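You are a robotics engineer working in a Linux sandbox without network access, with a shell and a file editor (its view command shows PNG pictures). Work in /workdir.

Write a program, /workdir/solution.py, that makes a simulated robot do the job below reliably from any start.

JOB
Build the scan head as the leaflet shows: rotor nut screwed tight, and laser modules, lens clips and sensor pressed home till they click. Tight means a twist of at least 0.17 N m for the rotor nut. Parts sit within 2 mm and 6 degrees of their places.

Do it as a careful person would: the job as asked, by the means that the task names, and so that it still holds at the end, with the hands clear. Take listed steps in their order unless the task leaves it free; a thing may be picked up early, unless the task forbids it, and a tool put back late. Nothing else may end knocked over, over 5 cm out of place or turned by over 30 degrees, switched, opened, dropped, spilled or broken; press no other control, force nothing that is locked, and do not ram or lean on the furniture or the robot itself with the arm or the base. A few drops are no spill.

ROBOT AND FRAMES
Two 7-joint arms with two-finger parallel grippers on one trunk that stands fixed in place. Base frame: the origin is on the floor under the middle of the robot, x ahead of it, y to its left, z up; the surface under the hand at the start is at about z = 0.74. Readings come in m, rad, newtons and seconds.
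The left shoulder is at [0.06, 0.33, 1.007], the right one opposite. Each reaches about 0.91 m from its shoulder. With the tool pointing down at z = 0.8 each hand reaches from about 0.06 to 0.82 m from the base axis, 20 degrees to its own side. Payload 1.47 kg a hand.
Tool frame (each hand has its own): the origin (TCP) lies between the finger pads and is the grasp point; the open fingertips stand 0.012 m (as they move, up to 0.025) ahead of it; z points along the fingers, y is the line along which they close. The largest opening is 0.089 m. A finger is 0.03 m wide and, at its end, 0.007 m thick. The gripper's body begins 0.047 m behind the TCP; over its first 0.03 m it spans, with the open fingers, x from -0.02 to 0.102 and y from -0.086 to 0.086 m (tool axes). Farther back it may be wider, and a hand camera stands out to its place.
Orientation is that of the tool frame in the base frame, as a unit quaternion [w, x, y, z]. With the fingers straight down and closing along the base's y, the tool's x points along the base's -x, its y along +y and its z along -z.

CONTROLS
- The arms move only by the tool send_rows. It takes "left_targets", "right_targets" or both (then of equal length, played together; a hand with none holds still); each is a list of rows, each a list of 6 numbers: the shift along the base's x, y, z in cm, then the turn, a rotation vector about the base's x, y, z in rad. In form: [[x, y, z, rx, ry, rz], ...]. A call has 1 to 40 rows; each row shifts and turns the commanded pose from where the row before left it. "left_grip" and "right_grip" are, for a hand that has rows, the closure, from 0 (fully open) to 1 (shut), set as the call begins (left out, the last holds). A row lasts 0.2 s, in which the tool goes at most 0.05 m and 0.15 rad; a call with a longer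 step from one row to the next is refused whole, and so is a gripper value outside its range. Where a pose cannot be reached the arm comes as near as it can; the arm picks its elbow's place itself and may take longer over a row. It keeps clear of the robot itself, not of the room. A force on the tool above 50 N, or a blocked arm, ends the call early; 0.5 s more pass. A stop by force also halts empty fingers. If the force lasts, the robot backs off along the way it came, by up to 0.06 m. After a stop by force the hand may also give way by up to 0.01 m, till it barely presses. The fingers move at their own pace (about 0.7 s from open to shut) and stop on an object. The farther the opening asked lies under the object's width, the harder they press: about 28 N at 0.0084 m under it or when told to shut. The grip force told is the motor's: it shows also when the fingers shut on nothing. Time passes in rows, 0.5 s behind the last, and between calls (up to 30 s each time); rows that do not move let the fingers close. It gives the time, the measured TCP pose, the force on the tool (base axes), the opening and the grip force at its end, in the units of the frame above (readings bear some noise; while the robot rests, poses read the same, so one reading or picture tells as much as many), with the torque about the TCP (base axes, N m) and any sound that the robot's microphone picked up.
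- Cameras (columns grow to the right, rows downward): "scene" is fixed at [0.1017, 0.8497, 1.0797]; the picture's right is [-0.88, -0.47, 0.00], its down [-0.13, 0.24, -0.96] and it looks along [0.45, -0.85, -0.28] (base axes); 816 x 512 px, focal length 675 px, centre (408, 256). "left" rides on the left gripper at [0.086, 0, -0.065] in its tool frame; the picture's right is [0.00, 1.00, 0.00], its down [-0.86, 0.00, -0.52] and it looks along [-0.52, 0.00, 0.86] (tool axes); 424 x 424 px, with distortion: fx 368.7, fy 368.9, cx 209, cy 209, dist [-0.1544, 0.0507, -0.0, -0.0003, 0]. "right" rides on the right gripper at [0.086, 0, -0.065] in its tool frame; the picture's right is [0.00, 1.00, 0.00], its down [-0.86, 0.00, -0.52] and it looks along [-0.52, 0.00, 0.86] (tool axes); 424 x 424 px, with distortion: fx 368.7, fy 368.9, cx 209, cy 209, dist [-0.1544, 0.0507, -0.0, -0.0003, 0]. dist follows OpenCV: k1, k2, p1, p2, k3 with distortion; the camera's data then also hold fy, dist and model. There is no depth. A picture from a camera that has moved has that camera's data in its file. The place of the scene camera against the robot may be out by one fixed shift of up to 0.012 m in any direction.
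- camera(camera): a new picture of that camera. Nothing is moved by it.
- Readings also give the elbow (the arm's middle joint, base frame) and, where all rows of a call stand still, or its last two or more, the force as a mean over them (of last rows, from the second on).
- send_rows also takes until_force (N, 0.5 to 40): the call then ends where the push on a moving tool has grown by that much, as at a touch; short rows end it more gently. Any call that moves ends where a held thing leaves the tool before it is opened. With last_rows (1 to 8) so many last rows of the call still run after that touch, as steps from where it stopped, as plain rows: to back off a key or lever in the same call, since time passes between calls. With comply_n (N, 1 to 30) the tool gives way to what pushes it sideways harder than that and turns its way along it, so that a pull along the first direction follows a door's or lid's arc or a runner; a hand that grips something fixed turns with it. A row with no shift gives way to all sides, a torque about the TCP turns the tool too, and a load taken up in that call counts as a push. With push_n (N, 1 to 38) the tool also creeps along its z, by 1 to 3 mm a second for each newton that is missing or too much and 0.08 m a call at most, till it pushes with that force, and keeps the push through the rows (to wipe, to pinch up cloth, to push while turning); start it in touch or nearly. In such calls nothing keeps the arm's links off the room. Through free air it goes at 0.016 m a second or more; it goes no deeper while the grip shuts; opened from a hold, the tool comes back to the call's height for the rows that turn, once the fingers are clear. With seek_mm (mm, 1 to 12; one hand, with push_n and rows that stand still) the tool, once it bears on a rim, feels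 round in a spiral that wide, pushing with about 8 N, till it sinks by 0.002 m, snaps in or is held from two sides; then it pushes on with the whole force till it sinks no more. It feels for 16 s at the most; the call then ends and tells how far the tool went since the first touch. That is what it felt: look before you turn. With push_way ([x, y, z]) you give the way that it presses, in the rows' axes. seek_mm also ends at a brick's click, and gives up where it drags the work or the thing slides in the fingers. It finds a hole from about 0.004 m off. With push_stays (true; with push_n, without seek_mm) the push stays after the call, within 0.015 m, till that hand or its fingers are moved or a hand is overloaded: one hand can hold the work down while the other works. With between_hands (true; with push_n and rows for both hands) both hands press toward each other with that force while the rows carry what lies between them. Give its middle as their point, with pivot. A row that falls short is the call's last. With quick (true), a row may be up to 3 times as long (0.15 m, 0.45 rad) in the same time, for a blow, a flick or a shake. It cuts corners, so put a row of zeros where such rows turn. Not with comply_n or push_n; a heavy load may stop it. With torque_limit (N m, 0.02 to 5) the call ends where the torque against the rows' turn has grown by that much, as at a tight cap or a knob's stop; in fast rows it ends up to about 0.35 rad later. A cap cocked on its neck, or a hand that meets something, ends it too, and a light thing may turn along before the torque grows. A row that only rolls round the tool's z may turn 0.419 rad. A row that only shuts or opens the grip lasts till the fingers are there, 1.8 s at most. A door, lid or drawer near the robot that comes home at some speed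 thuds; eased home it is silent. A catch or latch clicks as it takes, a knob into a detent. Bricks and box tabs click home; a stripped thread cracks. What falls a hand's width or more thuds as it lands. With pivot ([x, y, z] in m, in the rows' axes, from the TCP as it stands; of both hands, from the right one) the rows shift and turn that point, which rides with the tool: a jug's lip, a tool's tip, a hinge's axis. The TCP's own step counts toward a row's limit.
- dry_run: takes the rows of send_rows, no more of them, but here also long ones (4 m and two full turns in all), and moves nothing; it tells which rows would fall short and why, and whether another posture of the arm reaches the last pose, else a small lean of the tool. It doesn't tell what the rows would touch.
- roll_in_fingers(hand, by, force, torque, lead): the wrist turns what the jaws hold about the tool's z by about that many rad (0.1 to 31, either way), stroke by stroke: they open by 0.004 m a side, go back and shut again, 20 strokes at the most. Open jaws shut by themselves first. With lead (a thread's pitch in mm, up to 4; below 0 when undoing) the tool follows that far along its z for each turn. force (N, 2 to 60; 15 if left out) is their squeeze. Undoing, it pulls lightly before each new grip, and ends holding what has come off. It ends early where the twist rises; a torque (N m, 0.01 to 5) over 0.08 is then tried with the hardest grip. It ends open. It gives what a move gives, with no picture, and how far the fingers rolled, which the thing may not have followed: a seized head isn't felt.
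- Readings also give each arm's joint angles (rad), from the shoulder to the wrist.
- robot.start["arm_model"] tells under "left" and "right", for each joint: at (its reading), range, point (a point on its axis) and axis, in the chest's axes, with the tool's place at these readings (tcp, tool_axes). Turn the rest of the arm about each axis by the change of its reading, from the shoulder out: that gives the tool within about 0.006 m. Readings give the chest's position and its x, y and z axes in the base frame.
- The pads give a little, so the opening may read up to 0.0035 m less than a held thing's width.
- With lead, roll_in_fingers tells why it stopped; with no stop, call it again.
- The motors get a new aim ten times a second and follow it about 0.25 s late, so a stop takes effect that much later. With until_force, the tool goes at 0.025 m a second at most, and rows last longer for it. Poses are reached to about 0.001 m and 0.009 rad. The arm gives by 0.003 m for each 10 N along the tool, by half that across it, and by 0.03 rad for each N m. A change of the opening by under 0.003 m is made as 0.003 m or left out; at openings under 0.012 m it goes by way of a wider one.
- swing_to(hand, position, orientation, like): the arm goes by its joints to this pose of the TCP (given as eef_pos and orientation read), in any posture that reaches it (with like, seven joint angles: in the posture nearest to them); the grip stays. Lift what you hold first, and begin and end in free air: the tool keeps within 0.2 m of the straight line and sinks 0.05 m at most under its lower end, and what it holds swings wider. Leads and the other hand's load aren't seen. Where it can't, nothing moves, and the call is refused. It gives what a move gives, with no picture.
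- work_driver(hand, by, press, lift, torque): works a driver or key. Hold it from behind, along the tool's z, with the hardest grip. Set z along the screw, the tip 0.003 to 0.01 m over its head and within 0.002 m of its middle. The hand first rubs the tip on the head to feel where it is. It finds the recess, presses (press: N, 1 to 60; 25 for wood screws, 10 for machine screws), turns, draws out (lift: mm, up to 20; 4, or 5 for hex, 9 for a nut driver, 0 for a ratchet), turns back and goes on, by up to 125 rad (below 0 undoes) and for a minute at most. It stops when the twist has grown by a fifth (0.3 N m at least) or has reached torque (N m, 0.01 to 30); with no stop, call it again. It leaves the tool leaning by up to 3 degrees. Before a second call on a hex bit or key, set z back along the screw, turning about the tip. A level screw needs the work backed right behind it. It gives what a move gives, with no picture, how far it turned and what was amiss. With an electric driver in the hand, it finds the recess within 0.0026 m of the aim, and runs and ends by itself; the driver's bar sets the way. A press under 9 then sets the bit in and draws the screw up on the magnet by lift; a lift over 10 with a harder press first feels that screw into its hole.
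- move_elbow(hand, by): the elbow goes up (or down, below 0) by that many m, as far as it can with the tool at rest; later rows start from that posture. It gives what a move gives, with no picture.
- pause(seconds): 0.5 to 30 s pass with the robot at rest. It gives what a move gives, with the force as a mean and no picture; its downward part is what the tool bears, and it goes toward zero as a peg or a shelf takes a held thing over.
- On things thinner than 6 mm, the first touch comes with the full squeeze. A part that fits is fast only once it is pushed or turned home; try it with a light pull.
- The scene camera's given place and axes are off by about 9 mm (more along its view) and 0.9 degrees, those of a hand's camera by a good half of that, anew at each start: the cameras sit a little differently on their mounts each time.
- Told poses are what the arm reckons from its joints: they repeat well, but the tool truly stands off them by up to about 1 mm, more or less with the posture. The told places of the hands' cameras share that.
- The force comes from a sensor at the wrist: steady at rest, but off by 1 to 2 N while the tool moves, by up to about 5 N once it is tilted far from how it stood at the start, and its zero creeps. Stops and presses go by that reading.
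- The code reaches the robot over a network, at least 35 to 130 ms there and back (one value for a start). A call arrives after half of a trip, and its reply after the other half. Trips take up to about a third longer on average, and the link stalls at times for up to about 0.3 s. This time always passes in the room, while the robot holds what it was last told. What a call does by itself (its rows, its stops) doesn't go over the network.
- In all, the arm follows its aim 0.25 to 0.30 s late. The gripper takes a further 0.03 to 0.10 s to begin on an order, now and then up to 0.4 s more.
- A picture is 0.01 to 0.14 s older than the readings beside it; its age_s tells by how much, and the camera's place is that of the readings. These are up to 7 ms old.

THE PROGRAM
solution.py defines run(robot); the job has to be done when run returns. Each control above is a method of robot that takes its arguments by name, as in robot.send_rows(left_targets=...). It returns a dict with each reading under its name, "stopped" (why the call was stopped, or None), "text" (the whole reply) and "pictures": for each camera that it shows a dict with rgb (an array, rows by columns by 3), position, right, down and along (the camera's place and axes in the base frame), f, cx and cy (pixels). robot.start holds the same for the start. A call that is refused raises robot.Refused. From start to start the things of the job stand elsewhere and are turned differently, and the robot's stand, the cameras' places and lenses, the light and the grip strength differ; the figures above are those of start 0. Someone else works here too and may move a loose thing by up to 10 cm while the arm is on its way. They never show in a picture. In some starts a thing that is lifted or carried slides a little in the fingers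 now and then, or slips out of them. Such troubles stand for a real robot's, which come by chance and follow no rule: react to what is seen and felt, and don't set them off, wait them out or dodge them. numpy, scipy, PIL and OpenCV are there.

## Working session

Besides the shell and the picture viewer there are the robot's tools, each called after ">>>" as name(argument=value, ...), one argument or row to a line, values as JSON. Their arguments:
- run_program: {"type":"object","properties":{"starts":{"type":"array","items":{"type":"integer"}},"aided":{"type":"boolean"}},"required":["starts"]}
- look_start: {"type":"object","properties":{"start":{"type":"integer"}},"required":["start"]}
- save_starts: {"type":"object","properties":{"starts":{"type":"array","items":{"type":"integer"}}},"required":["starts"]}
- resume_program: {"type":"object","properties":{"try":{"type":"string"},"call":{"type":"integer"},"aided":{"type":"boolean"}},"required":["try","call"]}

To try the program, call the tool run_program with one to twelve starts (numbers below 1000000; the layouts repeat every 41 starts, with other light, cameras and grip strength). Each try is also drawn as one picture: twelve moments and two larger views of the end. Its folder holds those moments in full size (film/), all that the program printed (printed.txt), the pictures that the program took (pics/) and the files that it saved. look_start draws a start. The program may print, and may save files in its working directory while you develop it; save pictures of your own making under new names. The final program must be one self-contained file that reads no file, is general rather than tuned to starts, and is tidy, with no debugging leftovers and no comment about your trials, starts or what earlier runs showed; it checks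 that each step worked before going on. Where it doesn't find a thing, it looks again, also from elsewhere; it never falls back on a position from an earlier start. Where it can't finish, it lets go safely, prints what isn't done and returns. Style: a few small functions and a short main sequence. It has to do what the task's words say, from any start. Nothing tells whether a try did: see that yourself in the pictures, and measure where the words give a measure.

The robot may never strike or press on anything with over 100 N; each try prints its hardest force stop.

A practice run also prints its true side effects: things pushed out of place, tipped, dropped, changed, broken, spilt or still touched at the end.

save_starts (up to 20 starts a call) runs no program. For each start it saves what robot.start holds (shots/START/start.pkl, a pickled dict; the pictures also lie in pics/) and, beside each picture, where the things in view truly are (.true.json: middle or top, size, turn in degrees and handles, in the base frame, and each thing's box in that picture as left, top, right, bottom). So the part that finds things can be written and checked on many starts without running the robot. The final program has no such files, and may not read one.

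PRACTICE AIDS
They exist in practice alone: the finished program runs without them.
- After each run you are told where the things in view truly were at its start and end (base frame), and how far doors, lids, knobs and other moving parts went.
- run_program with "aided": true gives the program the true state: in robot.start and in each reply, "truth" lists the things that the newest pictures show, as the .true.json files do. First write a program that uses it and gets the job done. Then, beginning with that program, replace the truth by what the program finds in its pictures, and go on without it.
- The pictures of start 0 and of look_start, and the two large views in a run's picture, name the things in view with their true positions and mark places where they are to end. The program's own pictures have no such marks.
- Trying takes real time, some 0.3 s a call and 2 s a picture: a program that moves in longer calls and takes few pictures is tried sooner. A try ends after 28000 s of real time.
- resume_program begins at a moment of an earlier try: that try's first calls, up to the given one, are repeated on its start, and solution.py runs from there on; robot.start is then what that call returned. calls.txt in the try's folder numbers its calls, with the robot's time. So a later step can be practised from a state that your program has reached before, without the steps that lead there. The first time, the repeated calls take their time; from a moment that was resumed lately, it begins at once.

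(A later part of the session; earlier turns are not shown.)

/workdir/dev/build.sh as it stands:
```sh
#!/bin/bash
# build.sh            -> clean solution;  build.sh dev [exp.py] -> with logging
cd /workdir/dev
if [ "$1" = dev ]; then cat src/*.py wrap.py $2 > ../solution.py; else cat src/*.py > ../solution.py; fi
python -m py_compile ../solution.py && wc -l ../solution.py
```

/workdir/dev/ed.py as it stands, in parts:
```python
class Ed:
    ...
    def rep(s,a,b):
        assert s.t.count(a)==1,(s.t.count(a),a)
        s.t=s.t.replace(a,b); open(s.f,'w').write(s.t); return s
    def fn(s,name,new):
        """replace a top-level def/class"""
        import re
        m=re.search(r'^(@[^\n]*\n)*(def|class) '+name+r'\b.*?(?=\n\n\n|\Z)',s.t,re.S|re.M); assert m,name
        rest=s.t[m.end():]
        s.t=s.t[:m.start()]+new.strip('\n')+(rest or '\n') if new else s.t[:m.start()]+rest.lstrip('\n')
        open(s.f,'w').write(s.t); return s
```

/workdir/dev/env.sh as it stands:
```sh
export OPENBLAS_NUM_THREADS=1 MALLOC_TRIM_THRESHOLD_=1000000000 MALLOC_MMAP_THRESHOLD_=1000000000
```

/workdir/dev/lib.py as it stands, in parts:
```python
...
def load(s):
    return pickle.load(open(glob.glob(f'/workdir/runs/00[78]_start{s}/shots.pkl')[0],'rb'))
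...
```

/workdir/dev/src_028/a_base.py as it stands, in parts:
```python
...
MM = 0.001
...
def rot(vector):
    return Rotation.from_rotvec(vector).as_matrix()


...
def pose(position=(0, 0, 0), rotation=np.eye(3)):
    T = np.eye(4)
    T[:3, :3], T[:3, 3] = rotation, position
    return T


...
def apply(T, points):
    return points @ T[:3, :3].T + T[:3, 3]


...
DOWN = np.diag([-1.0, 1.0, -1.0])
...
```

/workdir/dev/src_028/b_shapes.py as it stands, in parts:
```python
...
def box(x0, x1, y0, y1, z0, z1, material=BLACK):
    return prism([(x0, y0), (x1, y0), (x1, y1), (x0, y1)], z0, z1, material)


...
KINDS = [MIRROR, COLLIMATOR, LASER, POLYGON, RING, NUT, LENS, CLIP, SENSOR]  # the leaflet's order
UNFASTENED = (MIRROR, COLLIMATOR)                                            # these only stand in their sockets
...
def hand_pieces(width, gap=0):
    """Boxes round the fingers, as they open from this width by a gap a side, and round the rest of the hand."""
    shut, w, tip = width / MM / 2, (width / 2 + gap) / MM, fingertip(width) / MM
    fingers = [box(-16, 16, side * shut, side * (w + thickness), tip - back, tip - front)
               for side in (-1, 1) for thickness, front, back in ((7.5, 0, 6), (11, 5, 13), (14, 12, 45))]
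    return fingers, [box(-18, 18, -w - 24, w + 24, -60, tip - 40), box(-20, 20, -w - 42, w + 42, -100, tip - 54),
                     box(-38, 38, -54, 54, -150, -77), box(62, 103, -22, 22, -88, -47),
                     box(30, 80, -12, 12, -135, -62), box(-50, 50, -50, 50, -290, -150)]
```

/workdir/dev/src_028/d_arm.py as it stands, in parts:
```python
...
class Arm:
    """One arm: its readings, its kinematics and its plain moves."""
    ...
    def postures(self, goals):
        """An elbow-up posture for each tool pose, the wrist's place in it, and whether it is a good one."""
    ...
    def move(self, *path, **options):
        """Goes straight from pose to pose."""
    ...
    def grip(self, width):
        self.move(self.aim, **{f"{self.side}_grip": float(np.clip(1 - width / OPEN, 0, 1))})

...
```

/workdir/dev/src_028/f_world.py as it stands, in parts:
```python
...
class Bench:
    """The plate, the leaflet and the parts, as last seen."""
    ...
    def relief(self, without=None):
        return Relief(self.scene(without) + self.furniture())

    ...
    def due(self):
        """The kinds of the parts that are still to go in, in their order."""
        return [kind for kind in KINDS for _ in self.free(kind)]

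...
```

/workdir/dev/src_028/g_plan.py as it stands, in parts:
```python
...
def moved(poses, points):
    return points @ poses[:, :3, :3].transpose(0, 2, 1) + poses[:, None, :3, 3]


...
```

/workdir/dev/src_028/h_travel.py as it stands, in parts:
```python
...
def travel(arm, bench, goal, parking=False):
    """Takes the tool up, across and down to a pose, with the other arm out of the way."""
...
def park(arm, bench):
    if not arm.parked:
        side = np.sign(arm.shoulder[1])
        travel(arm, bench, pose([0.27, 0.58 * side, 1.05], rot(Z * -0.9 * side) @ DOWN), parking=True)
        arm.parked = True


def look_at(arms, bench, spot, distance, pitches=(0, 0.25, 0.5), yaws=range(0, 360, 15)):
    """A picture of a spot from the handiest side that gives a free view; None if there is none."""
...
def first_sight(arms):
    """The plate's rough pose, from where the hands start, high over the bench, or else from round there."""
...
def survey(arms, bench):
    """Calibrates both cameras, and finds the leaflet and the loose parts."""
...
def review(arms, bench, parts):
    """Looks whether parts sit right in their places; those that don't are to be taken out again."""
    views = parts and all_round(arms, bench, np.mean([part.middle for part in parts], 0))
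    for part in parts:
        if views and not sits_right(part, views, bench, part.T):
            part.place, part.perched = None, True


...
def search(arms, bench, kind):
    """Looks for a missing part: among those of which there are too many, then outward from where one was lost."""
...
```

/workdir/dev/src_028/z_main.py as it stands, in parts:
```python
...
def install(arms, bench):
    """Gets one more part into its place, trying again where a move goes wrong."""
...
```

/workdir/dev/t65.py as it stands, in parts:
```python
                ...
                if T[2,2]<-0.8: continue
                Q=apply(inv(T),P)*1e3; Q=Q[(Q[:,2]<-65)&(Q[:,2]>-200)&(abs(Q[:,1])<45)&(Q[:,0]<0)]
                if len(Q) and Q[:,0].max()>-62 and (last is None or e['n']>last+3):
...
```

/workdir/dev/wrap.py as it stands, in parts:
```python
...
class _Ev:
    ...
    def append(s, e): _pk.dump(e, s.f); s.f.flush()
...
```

```bash
cd /workdir/dev; . ./env.sh; sed -i 's/(Q\[:,2\]<-65)/(Q[:,2]<-78)/; s/>-62/>-60/; s/abs(Q\[:,1\])<45/abs(Q[:,1])<60/; s/Q\[:,2\]>-200/Q[:,2]>-290/' t65.py; python t65.py > /tmp/o.txt; python - <<'E'
import re
rows=[]
for l in open('/tmp/o.txt'):
    m=re.search(r'\[([^\]]*)\]',l); x,y,z=map(float,m.group(1).split()); rows.append((z,x,y,l.split()[0],l.split()[1],'STOP' in l,l[l.rindex('['):].strip()))
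for r in sorted(rows,reverse=True): print('z %.0f x %.1f y %.0f'%r[:3],*r[3:])
E
```

```text
z -78 x -46.1 y -35 026_start33 697 True [0.27, -0.09, 0.48]
z -78 x -53.1 y -11 026_start33 277 True [0.02, -0.03, 0.05]
z -78 x -53.7 y -12 027_start52 227 True [0.07, -0.08, 0.06]
z -78 x -47.3 y 34 025_start31 1398 True [-0.15, 0.11, -0.27]
z -78 x -44.2 y 16 026_start37 212 False [-0.01, -0.06, 0.06]
z -78 x -54.8 y -42 026_start41 362 True [-0.04, 0.06, 0.07]
z -78 x -53.8 y 5 027_start49 291 True [-0.03, 0.04, -0.06]
z -78 x -53.4 y 4 027_start46 322 True [0.39, 0.01, 0.29]
z -78 x -54.0 y 45 028_start56 313 True [-0.18, 0.03, -0.05]
z -78 x -54.5 y -10 026_start42 856 True [0.11, -0.09, 0.17]
z -78 x -53.7 y 42 028_start54 234 True [0.05, -0.03, 0.01]
z -78 x -44.4 y 23 027_start51 213 False [0.05, 0.09, -0.13]
z -78 x -52.8 y -2 025_start27 151 True [-0.11, 0.03, -0.1]
z -78 x -53.2 y 15 026_start37 234 True [0.01, -0.05, 0.01]
z -78 x -43.8 y -48 025_start30 683 False [0.14, 0.14, -0.05]
z -78 x -53.9 y -39 026_start45 599 True [-0.04, 0.0, 0.07]
z -78 x -42.9 y 29 025_start31 261 False [-0.16, 0.07, -0.02]
z -78 x -43.7 y -47 027_start50 313 True [0.22, -0.02, 0.28]
z -78 x -46.4 y 40 027_start51 292 True [0.05, 0.07, -0.04]
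z -78 x -53.2 y 9 025_start32 379 True [0.05, 0.03, -0.07]
z -78 x -44.5 y -43 028_start58 266 True [0.01, 0.01, 0.02]
z -78 x -45.5 y -25 026_start45 678 True [0.13, 0.06, 0.03]
z -78 x -52.4 y 38 026_start41 287 False [-0.05, 0.02, 0.0]
z -78 x -53.2 y 5 027_start47 551 True [-0.23, 0.21, 0.03]
z -78 x -53.4 y -52 027_start49 269 True [0.04, 0.0, 0.01]
z -78 x -53.1 y 15 028_start53 243 True [-0.09, -0.06, 0.02]
z -78 x -44.1 y 44 028_start58 244 False [-0.07, -0.08, 0.06]
z -78 x -52.4 y -14 027_start48 228 True [-0.02, 0.0, 0.04]
z -78 x -52.9 y -58 028_start53 323 True [-0.19, -0.01, 0.0]
z -78 x -53.6 y -18 027_start51 232 True [0.09, 0.04, -0.04]
z -78 x -43.5 y 44 028_start56 289 False [0.02, 0.01, 0.03]
z -78 x -57.1 y 45 026_start41 300 False [0.02, 0.04, -0.07]
z -78 x -53.1 y -31 026_start45 563 True [0.26, -0.13, -0.06]
z -79 x -50.4 y -52 026_start41 600 False [-0.07, 0.03, -0.08]
z -79 x -54.1 y 1 027_start52 210 True [0.08, 0.15, 0.14]
z -79 x -49.2 y 42 026_start33 259 True [-0.02, 0.03, 0.0]
z -79 x -53.6 y 12 028_start57 310 True [0.19, -0.22, 0.03]
z -79 x -42.3 y -48 027_start48 316 False [0.01, 0.03, 0.0]
z -79 x -43.0 y 36 028_start55 233 False [0.05, -0.04, 0.01]
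z -79 x -49.0 y 59 026_start33 203 True [-0.05, -0.1, -0.13]
z -79 x -49.8 y -31 025_start28 369 False [-0.08, 0.0, 0.03]
z -79 x -43.0 y -54 027_start49 338 False [0.09, 0.1, 0.0]
z -79 x -52.4 y -51 028_start123 620 True [-0.06, -0.04, -0.18]
z -79 x -53.6 y -23 026_start33 224 True [-0.06, 0.08, 0.02]
z -79 x -53.5 y -38 026_start45 576 True [0.12, -0.04, -0.05]
z -79 x -57.5 y 49 026_start39 249 True [0.04, -0.12, -0.1]
z -79 x -48.0 y -6 026_start36 606 True [0.02, 0.01, -0.05]
z -79 x -46.5 y -23 026_start43 652 True [0.17, 0.04, 0.01]
z -79 x -51.2 y 54 028_start123 736 False [0.05, -0.03, 0.02]
z -79 x -54.9 y -17 027_start51 655 True [0.19, -0.04, 0.06]
z -79 x -54.4 y -53 028_start56 958 True [0.02, 0.03, -0.11]
z -79 x -52.4 y -35 028_start123 399 True [-0.09, -0.04, 0.0]
z -79 x -52.3 y -35 028_start123 476 True [-0.07, -0.02, -0.02]
z -79 x -54.0 y -2 025_start29 224 True [0.03, 0.38, 0.06]
z -79 x -56.6 y -42 026_start41 450 True [-0.02, 0.05, 0.06]
z -79 x -45.0 y -49 027_start50 631 False [0.07, -0.1, 0.18]
z -79 x -46.7 y -37 027_start46 622 True [0.02, 0.0, 0.01]
z -79 x -51.7 y -48 026_start37 538 False [-0.02, -0.01, 0.05]
z -80 x -56.7 y -31 026_start41 252 False [0.0, 0.02, 0.01]
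z -80 x -51.9 y 43 028_start123 683 True [0.09, -0.03, 0.0]
z -80 x -53.4 y -58 026_start33 646 False [-0.01, 0.04, 0.06]
z -80 x -50.7 y -56 028_start123 322 False [-0.09, 0.0, -0.01]
z -81 x -54.6 y 28 028_start56 358 True [0.07, 0.03, -0.01]
z -81 x -54.1 y 3 028_start53 590 True [-0.06, 0.01, 0.03]
z -81 x -49.9 y -60 026_start38 298 True [-0.01, 0.06, 0.18]
z -82 x -54.2 y 3 028_start53 676 True [-0.06, 0.0, 0.03]
z -83 x -54.3 y 60 026_start45 231 True [-0.01, 0.04, 0.1]
z -84 x -59.5 y -39 028_start123 377 False [-0.09, 0.0, -0.02]
z -84 x -48.0 y -60 026_start38 739 True [0.03, 0.02, 0.02]
z -84 x -53.9 y -31 027_start46 609 True [0.16, 0.02, 0.01]
z -85 x -58.2 y 59 026_start33 554 True [0.49, -0.32, 0.13]
z -86 x -48.8 y 55 027_start52 294 True [-0.03, -0.05, 0.03]
z -86 x -55.5 y -59 025_start32 314 True [0.0, 0.05, 0.11]
z -87 x -50.4 y -36 025_start31 1128 True [0.01, -0.04, 0.09]
z -87 x -50.4 y -37 026_start38 688 True [0.74, 0.16, 0.08]
z -88 x -50.7 y -36 025_start32 824 True [0.49, 0.07, -0.04]
z -88 x -50.4 y -37 028_start55 577 True [0.1, -0.01, 0.13]
z -88 x -52.1 y -26 026_start38 445 True [-0.04, 0.16, 0.13]
z -91 x -57.6 y -26 028_start59 261 True [-0.04, -0.05, -0.03]
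z -93 x -57.1 y -60 028_start59 414 True [-0.07, -0.13, 0.25]
z -94 x -53.8 y -36 028_start123 345 True [0.06, -0.03, 0.0]
z -95 x -51.6 y -59 026_start39 315 False [-0.02, -0.17, -0.07]
z -96 x -53.9 y -21 025_start31 1431 True [-0.12, 0.02, 0.08]
z -97 x -55.5 y -11 026_start37 284 True [-0.02, -0.02, 0.03]
z -102 x -59.5 y -60 028_start53 711 False [-0.04, -0.05, 0.08]
z -103 x -55.6 y -35 025_start32 287 False [-0.02, 0.03, -0.07]
z -105 x -55.3 y 3 027_start47 219 False [-0.11, 0.43, -0.27]
z -105 x -56.0 y -60 025_start27 258 True [-0.01, 0.03, -0.03]
z -105 x -58.2 y -34 028_start57 369 True [0.13, -0.09, 0.09]
z -110 x -39.6 y 60 028_start56 578 False [-0.04, 0.01, -0.07]
z -113 x -56.3 y 0 025_start31 603 True [-0.02, 0.03, -0.05]
z -118 x -53.0 y -35 025_start28 394 True [0.01, 0.02, 0.08]
z -121 x -44.0 y 60 027_start52 338 False [-0.11, 0.15, 0.02]
z -121 x -42.8 y 60 028_start54 270 True [-0.03, 0.01, 0.02]
z -122 x -55.4 y 59 025_start31 762 True [-0.28, -0.17, -0.17]
z -124 x -42.1 y 59 026_start36 311 True [-0.07, 0.04, 0.07]
z -124 x -45.4 y 60 025_start29 736 True [0.06, 0.11, -0.27]
z -125 x -40.6 y -22 028_start56 513 True [-0.04, 0.06, -0.01]
z -125 x -39.3 y -22 025_start27 312 True [0.05, -0.02, -0.02]
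z -125 x -44.2 y -28 028_start53 440 False [-0.03, -0.19, -0.06]
z -126 x -46.0 y 60 027_start48 585 True [-0.07, -0.01, 0.08]
z -126 x -43.3 y 40 028_start59 339 True [-0.15, 0.07, 0.2]
z -127 x -48.0 y 60 027_start52 613 True [0.02, 0.09, -0.08]
z -128 x -44.2 y 60 025_start31 543 False [-0.13, 0.27, -0.05]
z -132 x -46.9 y 59 025_start30 762 True [0.05, -0.02, -0.03]
z -134 x -49.3 y 60 025_start29 788 True [-0.01, 0.13, -0.24]
z -136 x -50.5 y 3 026_start45 531 True [0.1, 0.03, 0.0]
z -136 x -50.3 y 3 028_start58 579 True [-0.04, -0.02, 0.03]
z -136 x -49.7 y -26 028_start53 624 False [-0.05, 0.0, 0.05]
z -136 x -50.9 y 2 027_start46 577 True [0.06, -0.01, 0.0]
z -137 x -45.0 y 60 027_start48 614 False [-0.06, 0.02, 0.04]
z -137 x -49.5 y 30 027_start51 325 True [0.09, 0.07, -0.04]
z -140 x -50.5 y 58 027_start48 376 True [-0.06, -0.02, -0.01]
z -141 x -49.3 y -60 028_start58 679 True [0.1, 0.02, -0.03]
z -144 x -57.2 y 60 025_start29 993 True [0.04, 0.07, -0.16]
z -145 x -51.4 y -49 028_start55 288 True [0.08, 0.07, -0.05]
z -149 x -56.7 y 60 026_start38 354 True [-0.03, 0.08, 0.18]
z -152 x -58.9 y 60 025_start31 768 True [-0.22, 0.01, -0.21]
z -154 x -58.9 y 26 026_start36 381 True [-0.07, 0.08, 0.1]
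z -154 x -56.3 y 30 026_start43 292 False [0.06, 0.05, 0.14]
z -155 x -55.6 y 39 025_start28 459 True [0.03, 0.08, 0.12]
z -155 x -56.3 y 39 027_start49 448 True [0.05, -0.01, 0.03]
z -157 x -57.5 y 49 025_start32 346 True [0.01, 0.04, 0.14]
z -158 x -55.5 y -13 028_start55 646 True [-0.01, -0.16, 0.3]
z -158 x -50.4 y -41 028_start54 331 False [0.0, 0.0, 0.03]
z -160 x -53.1 y -60 027_start47 356 False [-0.14, -0.01, 0.06]
z -160 x -53.6 y -3 027_start46 250 True [0.21, -0.23, -0.08]
z -161 x -59.2 y 17 027_start48 666 True [-0.08, 0.01, 0.06]
z -162 x -59.5 y 59 028_start56 599 True [0.01, 0.05, -0.02]
z -162 x -58.3 y 60 026_start45 259 False [-0.04, 0.1, 0.05]
z -163 x -55.6 y 20 028_start59 362 True [-0.06, -0.08, -0.04]
z -163 x -55.1 y 34 025_start27 469 True [0.06, -0.07, -0.1]
z -163 x -59.0 y 33 025_start31 997 True [-0.3, -0.04, -0.31]
z -163 x -58.9 y 43 026_start33 364 True [0.0, 0.0, -0.02]
z -166 x -59.4 y 59 025_start29 431 True [0.0, 0.07, -0.03]
z -166 x -58.8 y 60 025_start29 362 True [-0.11, 0.15, -0.14]
z -167 x -57.2 y 59 026_start33 413 True [-0.01, 0.06, 0.05]
z -170 x -57.6 y -1 027_start52 394 True [-0.1, 0.02, 0.04]
```

```bash
cd /workdir/dev; . ./env.sh; cat > x9.py <<'E'
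def experiment(robot):
    arms = left, right = Arm(robot, "left"), Arm(robot, "right")
    left.other, right.other = right, left
    bench = Bench(first_sight(arms)); survey(arms, bench)
    top = apply(bench.plate, np.array([105, 62, 45.5]) * MM)
    pts = [(y, z) for z in (-65, -80, -92, -105, -120, -140, -165, -190) for y in (0, 14, -28, 42)]
    best = None
    for arm in arms:
        for yaw in range(0, 360, 15):
            R = rot(Z * np.radians(yaw)) @ rot(-Y * np.radians(78)) @ DOWN
            if R[2, 0] < 0: R = rot(Z * np.radians(yaw)) @ rot(Y * np.radians(78)) @ DOWN
            tools = np.array([pose(top - R @ np.array([-45, y, z]) * MM, R) for y, z in pts])
            j, w, good = arm.postures(tools)
            room = bench.relief().room(moved(tools, np.array([[-.016, y, .025] for y in (-.03, 0, .03)])), 0.012)
            if good.all() and room.min() > 0.015 and bench.relief().room(w[:, None], 0.06).min() > 0.05:
                c = abs(j[:, 0]).max() + abs(j[:, 4]).max()
                if not best or c < best[0]: best = c, arm, R
    _, arm, R = best; print(arm.side, R[:, 2])
    arm.grip(0.04)
    at = lambda x, y, z: pose(top - R @ np.array([x, y, z]) * MM, R)
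    travel(arm, bench, at(-110, *pts[0]))
    for y, z in pts:
        arm.move(at(-75, y, z), until_force=8)
        s = arm.move(*[at(x, y, z) for x in range(-73, -18, 2)], until_force=3)
        print(y, z, bool(s), (apply(inv(arm.tool), top) * 1e3).round(1))
        arm.move(at(-75, y, z))
E
./build.sh dev x9.py
```

```text
1683 ../solution.py
```

>>> run_program(
  starts=[53],
)

```text
start 53: the program ran to its end; ended at 341 s after 144 calls; force stops 0; side effects: none; picture: runs/029_start53/film.png
truly, at the start (base frame, m): collimator lens middle [0.473, 0.256, 0.756], turned 59.0 degrees; beam mirror middle [0.34, 0.002, 0.757], turned -18.0 degrees; collimator lens middle [0.487, 0.183, 0.756], turned -7.0 degrees; beam mirror middle [0.688, 0.013, 0.757], turned 46.0 degrees; collimator lens middle [0.61, 0.226, 0.756], turned -49.0 degrees; beam mirror middle [0.54, 0.222, 0.757], turned -36.0 degrees; collimator lens middle [0.646, 0.144, 0.756], turned -43.0 degrees; beam mirror middle [0.655, 0.335, 0.757], turned -77.0 degrees; polygon mirror middle [0.605, -0.247, 0.746], turned -20.0 degrees; clamp ring middle [0.678, -0.066, 0.744], turned -170.0 degrees; long scan lens middle [0.342, -0.092, 0.753], turned -58.0 degrees; laser module middle [0.679, 0.219, 0.75], turned 165.0 degrees; laser module middle [0.403, 0.232, 0.75], turned -150.0 degrees; laser module middle [0.413, 0.321, 0.75], turned -65.0 degrees; laser module middle [0.518, 0.307, 0.75], turned 85.0 degrees; rotor nut middle [0.597, -0.355, 0.748], turned -60.0 degrees
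truly, at the end (base frame, m): collimator lens middle [0.473, 0.256, 0.756], turned 59.0 degrees; beam mirror middle [0.34, 0.002, 0.757], turned -18.0 degrees; collimator lens middle [0.487, 0.183, 0.756], turned -7.0 degrees; collimator lens middle [0.61, 0.226, 0.756], turned -49.0 degrees; beam mirror middle [0.54, 0.222, 0.757], turned -36.0 degrees; collimator lens middle [0.646, 0.144, 0.756], turned -43.0 degrees; beam mirror middle [0.655, 0.335, 0.757], turned -77.0 degrees; polygon mirror middle [0.605, -0.247, 0.746], turned -20.0 degrees; long scan lens middle [0.342, -0.092, 0.753], turned -58.0 degrees; laser module middle [0.679, 0.219, 0.75], turned 165.0 degrees; laser module middle [0.403, 0.232, 0.75], turned -150.0 degrees; laser module middle [0.413, 0.321, 0.75], turned -65.0 degrees; laser module middle [0.518, 0.307, 0.75], turned 85.0 degrees; rotor nut middle [0.597, -0.355, 0.748], turned -60.0 degrees; lens clip middle [0.453, -0.24, 0.747], turned -138.0 degrees; lens clip middle [0.389, -0.415, 0.747], turned -91.0 degrees
right [-0.85  0.49 -0.21]
0 -65 True [-23.4   0.2 -64.8]
14 -65 True [-23.3  14.1 -65.2]
-28 -65 True [-22.9 -28.6 -64.3]
42 -65 True [-22.8  42.2 -65.5]
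0 -80 True [-56.1  -0.  -80.8]
14 -80 True [-55.4  14.4 -79.1]
-28 -80 True [-25.6 -27.9 -79.5]
42 -80 True [-23.   42.7 -80.8]
0 -92 True [-56.6  -0.5 -92. ]
14 -92 True [-56.4  13.9 -91.9]
-28 -92 True [-27.5 -28.  -91.7]
42 -92 True [-23.9  41.3 -92.7]
0 -105 True [ -56.5    1.  -104.6]
14 -105 True [ -56.6   14.5 -105.9]
-28 -105 True [ -28.   -29.8 -104. ]
42 -105 True [ -22.6   42.9 -105.3]
0 -120 True [ -56.7    0.5 -120.2]
14 -120 True [ -56.6   14.3 -119.4]
-28 -120 True [ -27.9  -29.2 -120.1]
42 -120 True [ -22.5   43.4 -119.8]
0 -140 True [ -36.7   -0.2 -139.9]
14 -140 True [ -34.6   13.5 -140.7]
-28 -140 True [ -27.5  -28.8 -139.2]
42 -140 True [ -43.5   42.6 -140.2]
0 -165 True [ -52.9    0.4 -165.6]
14 -165 True [ -49.7   14.3 -164.4]
-28 -165 True [ -26.6  -29.6 -165.6]
42 -165 True [ -43.6   42.2 -164.5]
0 -190 True [ -58.1    0.7 -189.9]
14 -190 True [ -58.3   14.  -189.8]
-28 -190 True [ -51.1  -28.8 -191.4]
42 -190 True [ -31.2   43.9 -189.1]
seated [0, 0, 0, 0, 0, 0, 0, 0, 0] real 118
```

```bash
cd /workdir; grep -n -B14 -A32 "#91 swing_to" runs/028_start56/log.txt | cut -c1-420
```

```text
36-   #74 send l 1 {'until_force': 8} t=164 p=[631.4 138.1 802.3] F=[ 0.   0.1 -0.1] M=[-0.02  0.   -0.03] w=28.2  
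37-   #75 send l 10 {'until_force': 3} t=168 p=[631.6 137.4 772.1] F=[0.1 0.1 0.4] M=[-0.01  0.   -0.03] w=28.2 STOP the force on the tool changed by as much as was asked 
38-   #76 send l 1 {'left_grip': 0.57} t=169 p=[631.5 137.3 772.1] F=[0.  0.2 0.1] M=[-0.04  0.01 -0.03] w=37.8  
39-  > inspect ['beam mirror'] n=77 real=255 cpu=65
40-  > next_step ['beam mirror'] n=83 real=269 cpu=69
41-   step ('right', 'lean', 25, 25, 'w', 0.012, 'place', None, 0.02, 'at [783.34 -86.66 756.84] up [-0.  0.  1.] to [ 747.93 -198.35  740.  ]')
42-  > pick ['right', 'beam mirror'] n=83 real=282 cpu=77
43-   #84 send r 1 {'right_grip': 0.75} t=194 p=[ 761.3 -109.3  850.1] F=[ 0.1 -0.3  0.5] M=[0.02 0.05 0.02] w=21.8  
44-   #86 send r 1 {'until_force': 8} t=198 p=[772.8 -81.3 815.6] F=[-0.1  0.5  0.6] M=[-0.04  0.02 -0.01] w=21.8  
45-   fit[pick] pic#87 share=0.72/58 moved=[ 0.13  0.71 -0.16 -0.02 -0.01 -0.19] truth-prior=[-0.34  0.66  0.16] tilt=0 yaw=148.0
46-   #88 send r 2 {'until_force': 5} t=200 p=[774.  -79.6 781.6] F=[-0.1  0.3  0.5] M=[-0.02  0.03 -0.01] w=21.8  
47-   #89 send r 1 {'right_grip': 1.0} t=201 p=[773.8 -79.6 781.3] F=[-0.1  0.3  0.4] M=[-0.02  0.03 -0.01] w=12.2  
48-  > bring_in ['right'] n=89 real=287 cpu=77
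49-  > set_down ['right'] n=89 real=287 cpu=77
50:   #91 swing_to REFUSED it found no way there; nothing moved {'hand': 'right', 'position': [0.754, -0.135, 0.841], 'like': [0.267, 0.849, 0.0, 1.224, 0.032, 0.846, 0.007], 'orientation': [-0.028, 0.986, 0.12, 0.108]} from [array([ 0.44,  1.01, -0.02,  0.94, -0.41,  0.98, -1.96])]
51-   #93 swing_to REFUSED it found no way there; nothing moved {'hand': 'right', 'position': [0.756, -0.136, 0.881], 'like': [0.266, 0.805, 0.0, 1.185, 0.023, 0.922, 0.013], 'orientation': [-0.026, 0.986, 0.12, 0.112]} from [array([ 0.44,  0.98, -0.01,  0.89, -0.4 ,  1.06, -1.99])]
52-   #95 swing_to REFUSED it found no way there; nothing moved {'hand': 'right', 'position': [0.76, -0.137, 0.942], 'like': [0.266, 0.775, 0.0, 1.065, 0.013, 1.063, 0.014], 'orientation': [-0.023, 0.985, 0.122, 0.117]} from [array([ 0.44,  0.98, -0.  ,  0.72, -0.38,  1.22, -2.05])]
53-   TROUBLE set_down there is no free way
54-  > recover ['right'] n=95 real=290 cpu=77
55-   #96 send r 1 {'right_grip': 1.0} t=206 p=[773.6 -80.2 951.8] F=[-0.1  0.2  0.5] M=[ 0.    0.04 -0.01] w=12.2  
56-   > set_down ['right'] n=96 real=291 cpu=78
57-    #97 swing_to REFUSED it found no way there; nothing moved {'hand': 'right', 'position': [0.756, -0.158, 0.88], 'like': [0.224, 0.776, -0.002, 1.24, 0.098, 0.889, -0.061], 'orientation': [-0.05, 0.986, 0.114, 0.114]} from [array([ 0.44,  0.98, -0.01,  0.72, -0.38,  1.22, -2.05])]
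58-    #98 swing_to REFUSED it found no way there; nothing moved {'hand': 'right', 'position': [0.756, -0.165, 0.903], 'like': [0.22, 0.742, -0.002, 1.234, 0.068, 0.925, -0.028], 'orientation': [-0.04, 0.987, 0.105, 0.117]} from [array([ 0.44,  0.98, -0.01,  0.72, -0.38,  1.22, -2.05])]
59-    #99 swing_to REFUSED it found no way there; nothing moved {'hand': 'right', 'position': [0.755, -0.175, 0.936], 'like': [0.214, 0.701, -0.002, 1.209, 0.032, 0.986, 0.014], 'orientation': [-0.027, 0.988, 0.091, 0.12]} from [array([ 0.44,  0.98, -0.01,  0.72, -0.38,  1.22, -2.05])]
60-    TROUBLE set_down there is no free way
61-   #100 send r 1 {'right_grip': 1.0} t=207 p=[773.6 -80.2 951.7] F=[0.  0.1 0.5] M=[ 0.01  0.05 -0.01] w=12.2  
62-   > set_down ['right'] n=100 real=293 cpu=78
63-    #102 send r 1 {'until_force': 8} t=212 p=[ 605.6 -347.2  811.7] F=[0.1 0.2 0. ] M=[-0.02  0.02  0.01] w=12.2  
64-    #103 send r 10 {'until_force': 3} t=215 p=[ 605.6 -347.4  782.7] F=[0.2 0.4 0.2] M=[-0.09  0.03  0.03] w=12.2 STOP the force on the tool changed by as much as was asked 
65-    #104 send r 1 {'right_grip': 0.75} t=216 p=[ 605.6 -347.4  782.7] F=[0.1 0.4 0. ] M=[-0.06  0.02  0.01] w=22.1  
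66-  > inspect ['beam mirror'] n=105 real=297 cpu=78
67-  > next_step ['beam mirror'] n=107 real=308 cpu=84
68-   step ('left', 'lean', 0, 0, 'w', 0.012, 'place', 0, 0.02, 'at [446.52  48.06 756.86] up [-0.  0.  1.] to [645.3   65.33 753.23]')
69-  > pick ['left', 'beam mirror'] n=107 real=309 cpu=84
70-   #108 send l 1 {'left_grip': 0.75} t=227 p=[ 269.6  580.7 1050.5] F=[ 0.3 -0.2 -0.2] M=[0.02 0.04 0.  ] w=21.8  
71-   #113 send l 2 {'until_force': 8} t=241 p=[446.6  48.5 817.7] F=[ 0.  -0.3 -0.1] M=[0.04 0.01 0.01] w=21.8  
72-   fit[pick] pic#114 share=0.93/60 moved=[-0.17  0.22 -0.14 -0.02 -0.04 -0.06] truth-prior=[ 0.48 -0.06  0.14] tilt=0 yaw=-24.0
73-   #115 send l 2 {'until_force': 5} t=244 p=[446.5  48.9 783. ] F=[ 0.1  0.  -0.3] M=[0.01 0.03 0.01] w=21.8  
74-   #116 send l 1 {'left_grip': 1.0} t=245 p=[446.4  49.  783. ] F=[ 0.3 -0.1 -0.1] M=[0.02 0.06 0.01] w=12.2  
75-  > bring_in ['left'] n=116 real=316 cpu=85
76-   #117 send l 2 {'until_force': 8} t=247 p=[466.9  48.6 788.7] F=[ 0.  -0.2 -0.3] M=[0.03 0.   0.  ] w=12.2  
77-  > put_in ['left'] n=117 real=317 cpu=85
78-   #120 send l 1 {'until_force': 8} t=251 p=[645.4  65.8 811.8] F=[ 0.  -0.2 -0.3] M=[0.04 0.01 0.  ] w=12.2  
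79-   fit[plate_seen] pic#121 share=0.89/638 moved=[-0.46 -0.29  0.39  0.02  0.12  0.07] 
80-   SLIDE beam mirror tool frame [ 0.68  0.   -0.47] tilt 0
81-   #122 send l 7 {'until_force': 4} t=254 p=[645.   66.1 796.6] F=[-0.7  0.2  1.6] M=[0.04 0.08 0.01] w=12.2  
82-   #123 send l 1 {'left_grip': 0.75} t=255 p=[645.1  65.8 795.9] F=[ 0.2  0.  -0.1] M=[0.01 0.05 0.02] w=22.1  
```

```bash
cd /workdir; grep -n -B10 "missed a laser" runs/028_start56/log.txt | cut -c1-250; grep -n -B8 "doesn't lie" runs/028_start53/log.txt | cut -c1-250
```

```text
311-  > inspect ['laser module'] n=348 real=740 cpu=189
312-  > next_step ['laser module'] n=351 real=749 cpu=191
313-   step ('left', 'lean', 65, 25, 'w', 0.03, 'place', None, 0.09, 'at [702.6  186.22 749.86] up [1. 0. 0.] to [709.94 184.12 760.  ]')
314-  > pick ['left', 'laser module'] n=351 real=759 cpu=195
315-   #352 send l 1 {'left_grip': 0.55} t=723 p=[702.4 174.4 847.6] F=[0.  0.  0.2] M=[0.01 0.01 0.01] w=40.0  
316-   #356 send l 1 {'until_force': 8} t=729 p=[692.6 195.8 801.6] F=[-0.4 -0.2  1.1] M=[0.12 0.07 0.02] w=40.0  
317-   fit[pick] pic#357 share=0.77/126 moved=[ 0.29  0.21  0.16 -0.1  -0.08  0.12] truth-prior=[ 0.4  -0.22  0.14] tilt=90 yaw=134.0
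318-   #358 send l 2 {'until_force': 5} t=731 p=[692.5 196.1 774.7] F=[ 0.  -0.4  0.5] M=[ 0.07  0.03 -0.01] w=40.0 STOP the force on the tool changed by as much as was asked 
319-   #359 send l 1 {'until_force': 5} t=732 p=[692.9 195.4 775.1] F=[ 0.3 -0.4  0.7] M=[ 0.08  0.06 -0.05] w=40.0 STOP the force on the tool changed by as much as was asked 
320-   #360 send l 1 {'left_grip': 0.55} t=733 p=[692.1 196.1 775.1] F=[-0.3 -0.5  1.1] M=[0.09 0.07 0.01] w=40.0  
321:   TROUBLE pick the fingers missed a laser module
--
393-  > inspect ['laser module'] n=458 real=903 cpu=242
394-  > next_step ['laser module'] n=460 real=905 cpu=243
395-   step ('right', 'lean', 65, 25, 'w', 0.03, 'place', None, 0.09, 'at [539.52 201.8  749.65] up [1. 0. 0.] to [716.38 141.1  760.  ]')
396-  > pick ['right', 'laser module'] n=460 real=907 cpu=245
397-   #461 send r 1 {'right_grip': 0.55} t=946 p=[ 270.3 -580.6 1050. ] F=[0.3 0.7 0.5] M=[-0.11  0.06 -0.01] w=40.0  
398-   #468 send r 1 {'until_force': 8} t=959 p=[525.6 205.2 801.7] F=[0.3 0.9 0.9] M=[-0.01  0.14 -0.13] w=40.0  
399-   fit[pick] pic#469 share=0.74/125 moved=[ 0.32  0.54 -0.24  0.02 -0.07  0.39] truth-prior=[0.48 0.2  0.35] tilt=90 yaw=161.0
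400-   #470 send r 2 {'until_force': 5} t=962 p=[526.1 205.5 774.5] F=[0.2 0.4 1.6] M=[ 0.03  0.19 -0.08] w=40.0 STOP the force on the tool changed by as much as was asked 
401-   #471 send r 1 {'until_force': 5} t=963 p=[526.3 206.1 774.2] F=[0.1 0.6 1.1] M=[ 0.01  0.15 -0.1 ] w=40.0 STOP the force on the tool changed by as much as was asked 
402-   #472 send r 1 {'right_grip': 0.55} t=964 p=[526.  205.4 774.6] F=[0.  0.6 1. ] M=[ 0.02  0.14 -0.08] w=40.0  
403:   TROUBLE pick the fingers missed a laser module
234- > install [] n=265 real=452 cpu=92
235-  > inspect ['laser module'] n=265 real=452 cpu=92
236-  > next_step ['laser module'] n=269 real=463 cpu=95
237-   step ('left', 'lean', 0, 0, 'w', 0.03, 'place', None, 0.01, 'at [679.44 220.43 749.62] up [1. 0. 0.] to [657.1  214.51 750.  ]')
238-  > pick ['left', 'laser module'] n=269 real=474 cpu=99
239-   #270 send l 1 {'left_grip': 0.55} t=509 p=[685.4 209.1 847.8] F=[-0.3  0.1 -0.2] M=[-0.01 -0.04  0.  ] w=40.1  
240-   #272 send l 1 {'until_force': 8} t=512 p=[679.6 220.2 803.1] F=[0.  0.2 0. ] M=[-0.02  0.    0.  ] w=40.1  
241-   fit[pick] pic#273 share=0.01/129 moved=[ 0.83 -0.14 -0.01  0.    0.    3.13] 
242:   TROUBLE pick a laser module doesn't lie as it seemed to
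```

```bash
cd /workdir/dev; . ./env.sh; python - <<'E'
import pickle,glob,numpy as np
P=[]
for f in glob.glob('/workdir/shots/*/start.pkl'):
    s=pickle.load(open(f,'rb')); P.append(np.r_[s['left_eef_pos'],s['right_eef_pos'],s['left_orientation'],s['right_orientation']])
P=np.array(P); print(len(P)); print(P.min(0).round(3)); print(P.max(0).round(3)); print(np.sort(np.linalg.norm(P[:,:3]-P[:,3:6],axis=1)).round(2))
E
cat ed.py; sed -n 1,60p t16.py; cat t55.py | head -50
```

```text
40
[ 0.359  0.027  0.98   0.357 -0.428  0.979 -0.001 -0.002  1.    -0.001
 -0.001 -0.003  1.    -0.002]
[ 5.480e-01  3.980e-01  1.089e+00  5.950e-01 -6.200e-02  1.090e+00
  1.000e-03  1.000e-03  1.000e+00  1.000e-03  1.000e-03  2.000e-03
  1.000e+00  2.000e-03]
[0.29 0.29 0.31 0.32 0.32 0.33 0.33 0.33 0.33 0.34 0.35 0.35 0.35 0.35
 0.36 0.36 0.36 0.36 0.36 0.36 0.37 0.39 0.39 0.39 0.39 0.4  0.4  0.41
 0.42 0.43 0.44 0.44 0.45 0.45 0.45 0.47 0.47 0.47 0.48 0.54]
class Ed:
    def __init__(s,f): s.f='/workdir/dev/'+f; s.t=open(s.f).read()
    def rep(s,a,b):
        assert s.t.count(a)==1,(s.t.count(a),a)
        s.t=s.t.replace(a,b); open(s.f,'w').write(s.t); return s
    def fn(s,name,new):
        """replace a top-level def/class"""
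        import re
        m=re.search(r'^(@[^\n]*\n)*(def|class) '+name+r'\b.*?(?=\n\n\n|\Z)',s.t,re.S|re.M); assert m,name
        rest=s.t[m.end():]
        s.t=s.t[:m.start()]+new.strip('\n')+(rest or '\n') if new else s.t[:m.start()]+rest.lstrip('\n')
        open(s.f,'w').write(s.t); return s
from lib import *
class R: pass
tot=0
for run in sys.argv[1:]:
    S=pickle.load(open(f'/workdir/runs/{run}/states.pkl','rb')); st=S[min(S)]; r=R(); r.start=st['start']
    arms=Arm(r,'left'),Arm(r,'right'); b=Bench(st['plate']); b.leaflets=st['leaflets']; b.parts=[Part(KINDS[d['kind']],d['T']) for d in st['parts']]
    out=[]; t=time.time()
    for k in KINDS:
        for _ in k.seats:
            L=sorted(b.loose(k), key=lambda p: norm(p.middle - b.plate[:3, 3]) - p.T[2, 2])
            if not L: out.append('none'); continue
            p=L[0]; seq=''
            for i in range(7):
                s=next_step(arms,b,p)
                if not s: seq+='X'; break
                p.T=s.goal; u=s.goal[2,:3]; seq+='xyz'[abs(u).argmax()] if u.sum()>0 else 'XYZ'[abs(u).argmax()]
                if s.place is not None: p.place=s.place; break
            if len(seq)>1: out.append(k.name[:4]+':'+seq)
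    print(run,out,round(time.time()-t),flush=True)
# Monte Carlo: any kind, any yaw, at the places where parts were laid out; how often is there no hold?
from lib import *
from t53 import why
import collections
rng=np.random.default_rng(int(sys.argv[1])); runs=sorted(r for r in os.listdir('/workdir/runs') if r[:3] in('023','024','025','026'))[int(sys.argv[1])::2]
cnt=collections.Counter(); bad=[]
for run in runs:
    try: S=pickle.load(open(f'/workdir/runs/{run}/states.pkl','rb'))
    except Exception as e: continue
    arms,b=state(run,min(S))
    for p in list(b.parts):
        if p.place is not None: continue
        m=p.middle; edge=m[0]>0.66 or m[0]<0.36 or abs(apply(inv(b.plate),m)[0])>0.3
        old=p.kind,p.T
        for rep in range(4 if edge else 1):
            side=apply(inv(b.plate),m)[0]>0.05
            k=rng.choice([POLYGON,RING,NUT,LENS,CLIP,CLIP,SENSOR] if side else [MIRROR,COLLIMATOR,LASER]) if rep else old[0]
            if k.radius>old[0].radius+0.004: k=old[0]
            p.kind=k; p.T=k.resting(k.rests[-1],*m[:2],rng.uniform(0,360))
            r=b.relief(p)
            if r.room(apply(p.T,k.outline)[None],3*MM)[0]<-1e-4: cnt['overlap']+=1; continue
            if np.isfinite(hold_costs(arms,holds(k),p.T[None],r)).any(): cnt['hold']+=1; continue
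            n=np.isfinite(hold_costs(arms,odd_holds(k),p.T[None],r,0.7)).sum()
            cnt['odd' if n else 'none']+=1
            print(run,k.name,m[:2],apply(inv(b.plate),m)[:2],'odd',n,why(arms,b,p,odd_holds(k),.7) if n<8 else '',flush=True)
            bad.append((run,b.parts.index(p),KINDS.index(k),p.T,n))
        p.kind,p.T=old
print(cnt); pickle.dump(bad,open(f'cache/nohold{sys.argv[1]}.pkl','wb'))
```

```bash
cd /workdir/dev; . ./env.sh; python t16.py 028_start53 028_start56 028_start123 028_start55 > /tmp/before.txt &
sleep 3; cat > /tmp/e.py <<'E'
from ed import Ed
Ed('src/b_shapes.py').rep('''    return fingers, [box(-18, 18, -w - 24, w + 24, -60, tip - 40), box(-20, 20, -w - 42, w + 42, -100, tip - 54),
                     box(-38, 38, -54, 54, -150, -77), box(62, 103, -22, 22, -88, -47),
                     box(30, 80, -12, 12, -135, -62), box(-50, 50, -50, 50, -290, -150)]''',
'''    return fingers, [
        box(-18, 18, -w - 24, w + 24, -60, tip - 40), box(-22, 22, -w - 42, w + 42, -100, tip - 54),  # knuckles
        box(-38, 38, -54, 54, -150, -77), box(-57, -38, -20, 20, -130, -77),                          # body
        box(62, 103, -22, 22, -88, -47), box(30, 80, -12, 12, -135, -62),                             # camera
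        box(-50, 50, -50, 50, -290, -150)]                                                            # wrist''')
Ed('src/z_main.py').fn('run','''
def assemble(arms, bench):
    while bench.due():
        install(arms, bench)


def withdraw(arms, bench):
    """Takes the hands clear of the work, the right one to where its camera shows all of it."""
    for arm in arms:
        with suppress(Trouble):
            park(arm, bench)
    look_at(arms[1:], bench, bench.plate[:3, 3], 0.36)


def run(robot):
    arms = left, right = Arm(robot, "left"), Arm(robot, "right")
    left.other, right.other, bench = right, left, None
    try:
        bench = Bench(first_sight(arms))
        survey(arms, bench)
        assemble(arms, bench)
        review(arms, bench, [part for part in bench.parts if part.kind in UNFASTENED])
        assemble(arms, bench)  # any that were knocked out of place
    except (Lost, Trouble) as reason:
        print(f"Stopped: {reason}. Not put in:", ", ".join(kind.name for kind in (bench.due() if bench else KINDS)))
    if bench:
        withdraw(arms, bench)
''')
E
PYTHONPATH=. python /tmp/e.py; python t16.py 028_start53 028_start56 028_start123 028_start55 > /tmp/after.txt; wait; cat /tmp/before.txt /tmp/after.txt; nproc
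```

```text
028_start53 ['lase:yzz', 'lase:xyzz', 'lase:xyzz', 'lase:yzz', 'lens:xzz', 'lens:xzz', 'sens:zz'] 92
028_start56 ['beam:zz', 'beam:zz', 'beam:zz', 'coll:zz', 'coll:zz', 'lase:yzz', 'lase:xyzz', 'lase:yzz', 'lase:yzz', 'lens:zz', 'lens:xzz', 'sens:zz'] 85
028_start123 ['lase:xyzz', 'lase:yyzz', 'lase:Xyzz', 'lase:xyzz', 'lens:zz', 'lens:xzz', 'sens:xzz'] 68
028_start55 ['beam:zz', 'beam:zz', 'lase:yzz', 'lase:yzz', 'lase:yzz', 'lase:xyzz', 'lens:zz', 'lens:xzz', 'sens:xzz'] 76
028_start53 ['lase:yzz', 'lase:xyzz', 'lase:xyzz', 'lase:yzz', 'lens:xzz', 'lens:xzz', 'sens:zz'] 79
028_start56 ['beam:zz', 'beam:zz', 'beam:zz', 'coll:zz', 'coll:zz', 'lase:yzz', 'lase:xyzz', 'lase:yzz', 'lase:yzz', 'lens:zz', 'lens:xzz', 'sens:zz'] 81
028_start123 ['lase:xyzz', 'lase:xyzz', 'lase:Xyzz', 'lase:xyzz', 'lens:zz', 'lens:xzz'] 52
028_start55 ['beam:zz', 'beam:zz', 'lase:yzz', 'lase:yzz', 'lase:yzz', 'lase:xyzz', 'lens:zz', 'lens:xzz', 'sens:xzz'] 94
2
```

```bash
cd /workdir/dev; . ./env.sh; (python t16.py $(ls ../runs | grep '^02[3-7]_' | while read r; do [ -s ../runs/$r/states.pkl ] && echo $r; done | tail -24) > /tmp/plan_all.txt 2>&1 &) ; ./build.sh; cd ..; awk 'length>120 {print FILENAME":"FNR": "length}' solution.py | wc -l; awk 'length>120' solution.py; python -m pyflakes solution.py 2>&1 | head; python - <<'E'
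import re,ast
t=open('/workdir/solution.py').read()
names=set()
for n in ast.walk(ast.parse(t)):
    if isinstance(n,(ast.FunctionDef,ast.ClassDef)): names.add(n.name)
    if isinstance(n,ast.Name) and isinstance(n.ctx,ast.Store): names.add(n.id)
    if isinstance(n,ast.Attribute) and isinstance(n.ctx,ast.Store): names.add(n.attr)
    if isinstance(n,ast.alias): names.add(n.asname or n.name)
print([n for n in names if len(re.findall(r'\b'+n+r'\b',t))<2])
fs=sorted(((n.end_lineno-n.lineno+1,n.name) for n in ast.walk(ast.parse(t)) if isinstance(n,ast.FunctionDef)),reverse=True); print(len(fs),fs[:14])
E
sed -n 55,90p dev/src/c_sight.py
```

```text
1546 ../solution.py
22
    [seat(x, 45, 0, 45) for x in COLUMNS], 1, [Z], [-Z, Y, -Y, X, -X, unit(2 * X - Y), unit(-2 * X - Y)], [Y, X, Z], 1, 17, 7)
     prism(disc(4, 16, (0, 20)), 22.8, 22.8 + INK, BRASS, UPRIGHT), prism(disc(2, 8, (0, 20)), 22, 22.8 + 2 * INK, BLACK, UPRIGHT)],
    "lens clip", [box(-6.9, 6.9, -14.9, 14.9, 14.3, 17.8, RED), *[box(-6.9, 6.9, s * 11.7, s * 14.9, 0, 14.3, RED) for s in (-1, 1)]], [],
        profile = sum(sample(self.light, line + k * normal[..., ::-1] * (1, -1), cv2.INTER_CUBIC) for k in (-1, 0, 1)) / 3
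            step = (effect @ np.linalg.solve(effect.transpose(0, 2, 1) @ effect + 1e-4 * np.eye(6), error[..., None]))[..., 0]
GRID = np.stack(np.meshgrid(np.arange(0.1, 1.1, CELL), np.arange(-0.85, 0.75, CELL), BENCH_Z, indexing="ij"), -1)[:, :, 0]
        return np.float32(logs - shown * cv2.GaussianBlur(logs, (0, 0), 5) / (cv2.GaussianBlur(shown, (0, 0), 5) + 1e-3))
        + [X * side * (0.21 - gap) + slope * up for gap in gaps for side in (-1, 1) for up in np.linspace(0.02, 0.2, 8)])
    """Spots on the bench that show whole and that nothing in the scene explains, each with its colour, the largest first."""
            if view.shows(apply(part.T, part.kind.body), view.open).all() and guess.evidence > 1.7 and self.admits(part, old):
    depths = np.min([np.minimum((tips @ z)[:, None] - MM - face @ z, 15 * MM - abs((tips @ x)[:, None] - face @ x)).max(1)
        tried += [(p, h, tools[p], hold.cost + 0.7 * t + 0.6 * np.arccos(-tools[p, 2, 2].clip(-1))) for p, t in zip(which, tight)]
    """A handy pose nearby on the bench to leave a part in with this hold, flat if that can be; None if there is none."""
        costs = hold_costs([arm], [hold], spare, relief)[:, 0, 0] + 2 * risks + 5 * norm(spare[:, :3, 3] - part.middle, axis=1)
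    fingertips = np.array([apply(part.T @ hold.G, hand_points(hold.width, hold.gap)[0])[:, 2].min() for hold in options])
        path = np.vstack([np.linspace(a, b, 16 * int(max(abs(b - a) / STRIDE) + 1) + 1)[1:] for a, b in zip(stops, stops[1:])])
    views = [look_at(arms, bench, spot, 0.25, (0.25, 0.1, 0.45), range(yaw - 30, yaw + 31, 15)) for yaw in (0, 90, 180, 270)]
        view = look_at(arms, bench, part.middle, distance, (0, 0.2, 0.45), top + np.add.outer(turns, range(-40, 41, 20)).ravel())
    for pitches, yaws in (((0.4, 0.2), range(0, 360, 15)), ((0, 0.2), range(30, 151, 15)), ((0, 0.2), range(210, 331, 15))):
    for other in sorted(bench.near(part.middle, part.kind.radius + 0.04), key=lambda p: norm(p.middle - part.middle))[1:]:
        if other in bench.parts and (other.place is None or other.kind in UNFASTENED) and not way_out(arms, bench, part):
    step = (not part.perched and next_step(arms, bench, part)) or way_out(arms, bench, part) or making_room(arms, bench, part)
python3.13: No module named pyflakes
['__post_init__', 'run']
142 [(31, 'inspect'), (23, 'cast'), (22, 'postures'), (22, 'pick'), (22, 'next_step'), (21, '__init__'), (19, 'match'), (19, 'hold_costs'), (19, 'blots'), (18, 'recover'), (18, 'look_at'), (18, '__init__'), (17, 'search'), (17, 'fit')]
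        self.told = pose(picture["position"], rot(rotvec(axes)))
        self.tool, self.T = self.told @ inv(MOUNT), self.told @ correction
        self.fingers = (Model(hand_pieces(width)[0], 1), self.tool)
        self.valid = ((source > 2) & (source < len(picture["rgb"]) - 3)).all(2).astype(np.uint8)
        self.open = self.clear_of([])
        rgb = 255 * cv2.GaussianBlur(np.maximum(light, 0), (0, 0), 0.6) ** (1 / GAMMA)
        bench = bench_colour(rgb[self.open > 0][::13])
        gain = np.float32((215, 95, 27) / bench).clip(0.85, 1.5)  # evens out the light and the colour cast
        self.rgb, self.bench, self.blurred = rgb * gain, bench * gain, {}
        self.light = (self.rgb / 255) ** GAMMA

    def clear_of(self, scene):
        """1 for the pixels that show neither the fingers nor anything of the scene, 0 for the others."""
        mask = self.valid.copy()
        for model, T in [self.fingers, *scene]:
            for corners in model.hulls:
                cv2.fillConvexPoly(mask, cv2.convexHull(self.project(apply(T, corners)).astype(np.int32)), 0)
        return mask

    @property
    def eye(self):
        return self.T[:3, 3]

    def project(self, points):
        seen = (points - self.eye) @ self.T[:3, :3]
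        return seen[..., :2] / np.maximum(seen[..., 2:], 0.01) * self.f + self.CENTRE

    def sweep(self, points, shifts):
        """The pixel on which each of the points falls with each of the shifts."""
        points, shifts = (np.float32(v @ self.T[:3, :3]).T.copy() for v in (points - self.eye, shifts))
        seen = points[:, :, None] + shifts[:, None]
        return cv2.merge(list(seen[:2] * (np.float32(self.f) / np.maximum(seen[2], 0.01)) + self.CENTRE))

    def shows(self, points, mask):
        """For each point, whether it falls on a set pixel of the mask."""
        u, v = np.moveaxis(np.clip(self.project(points) + 0.5, 0, self.SIZE - 1).astype(int), -1, 0)
```

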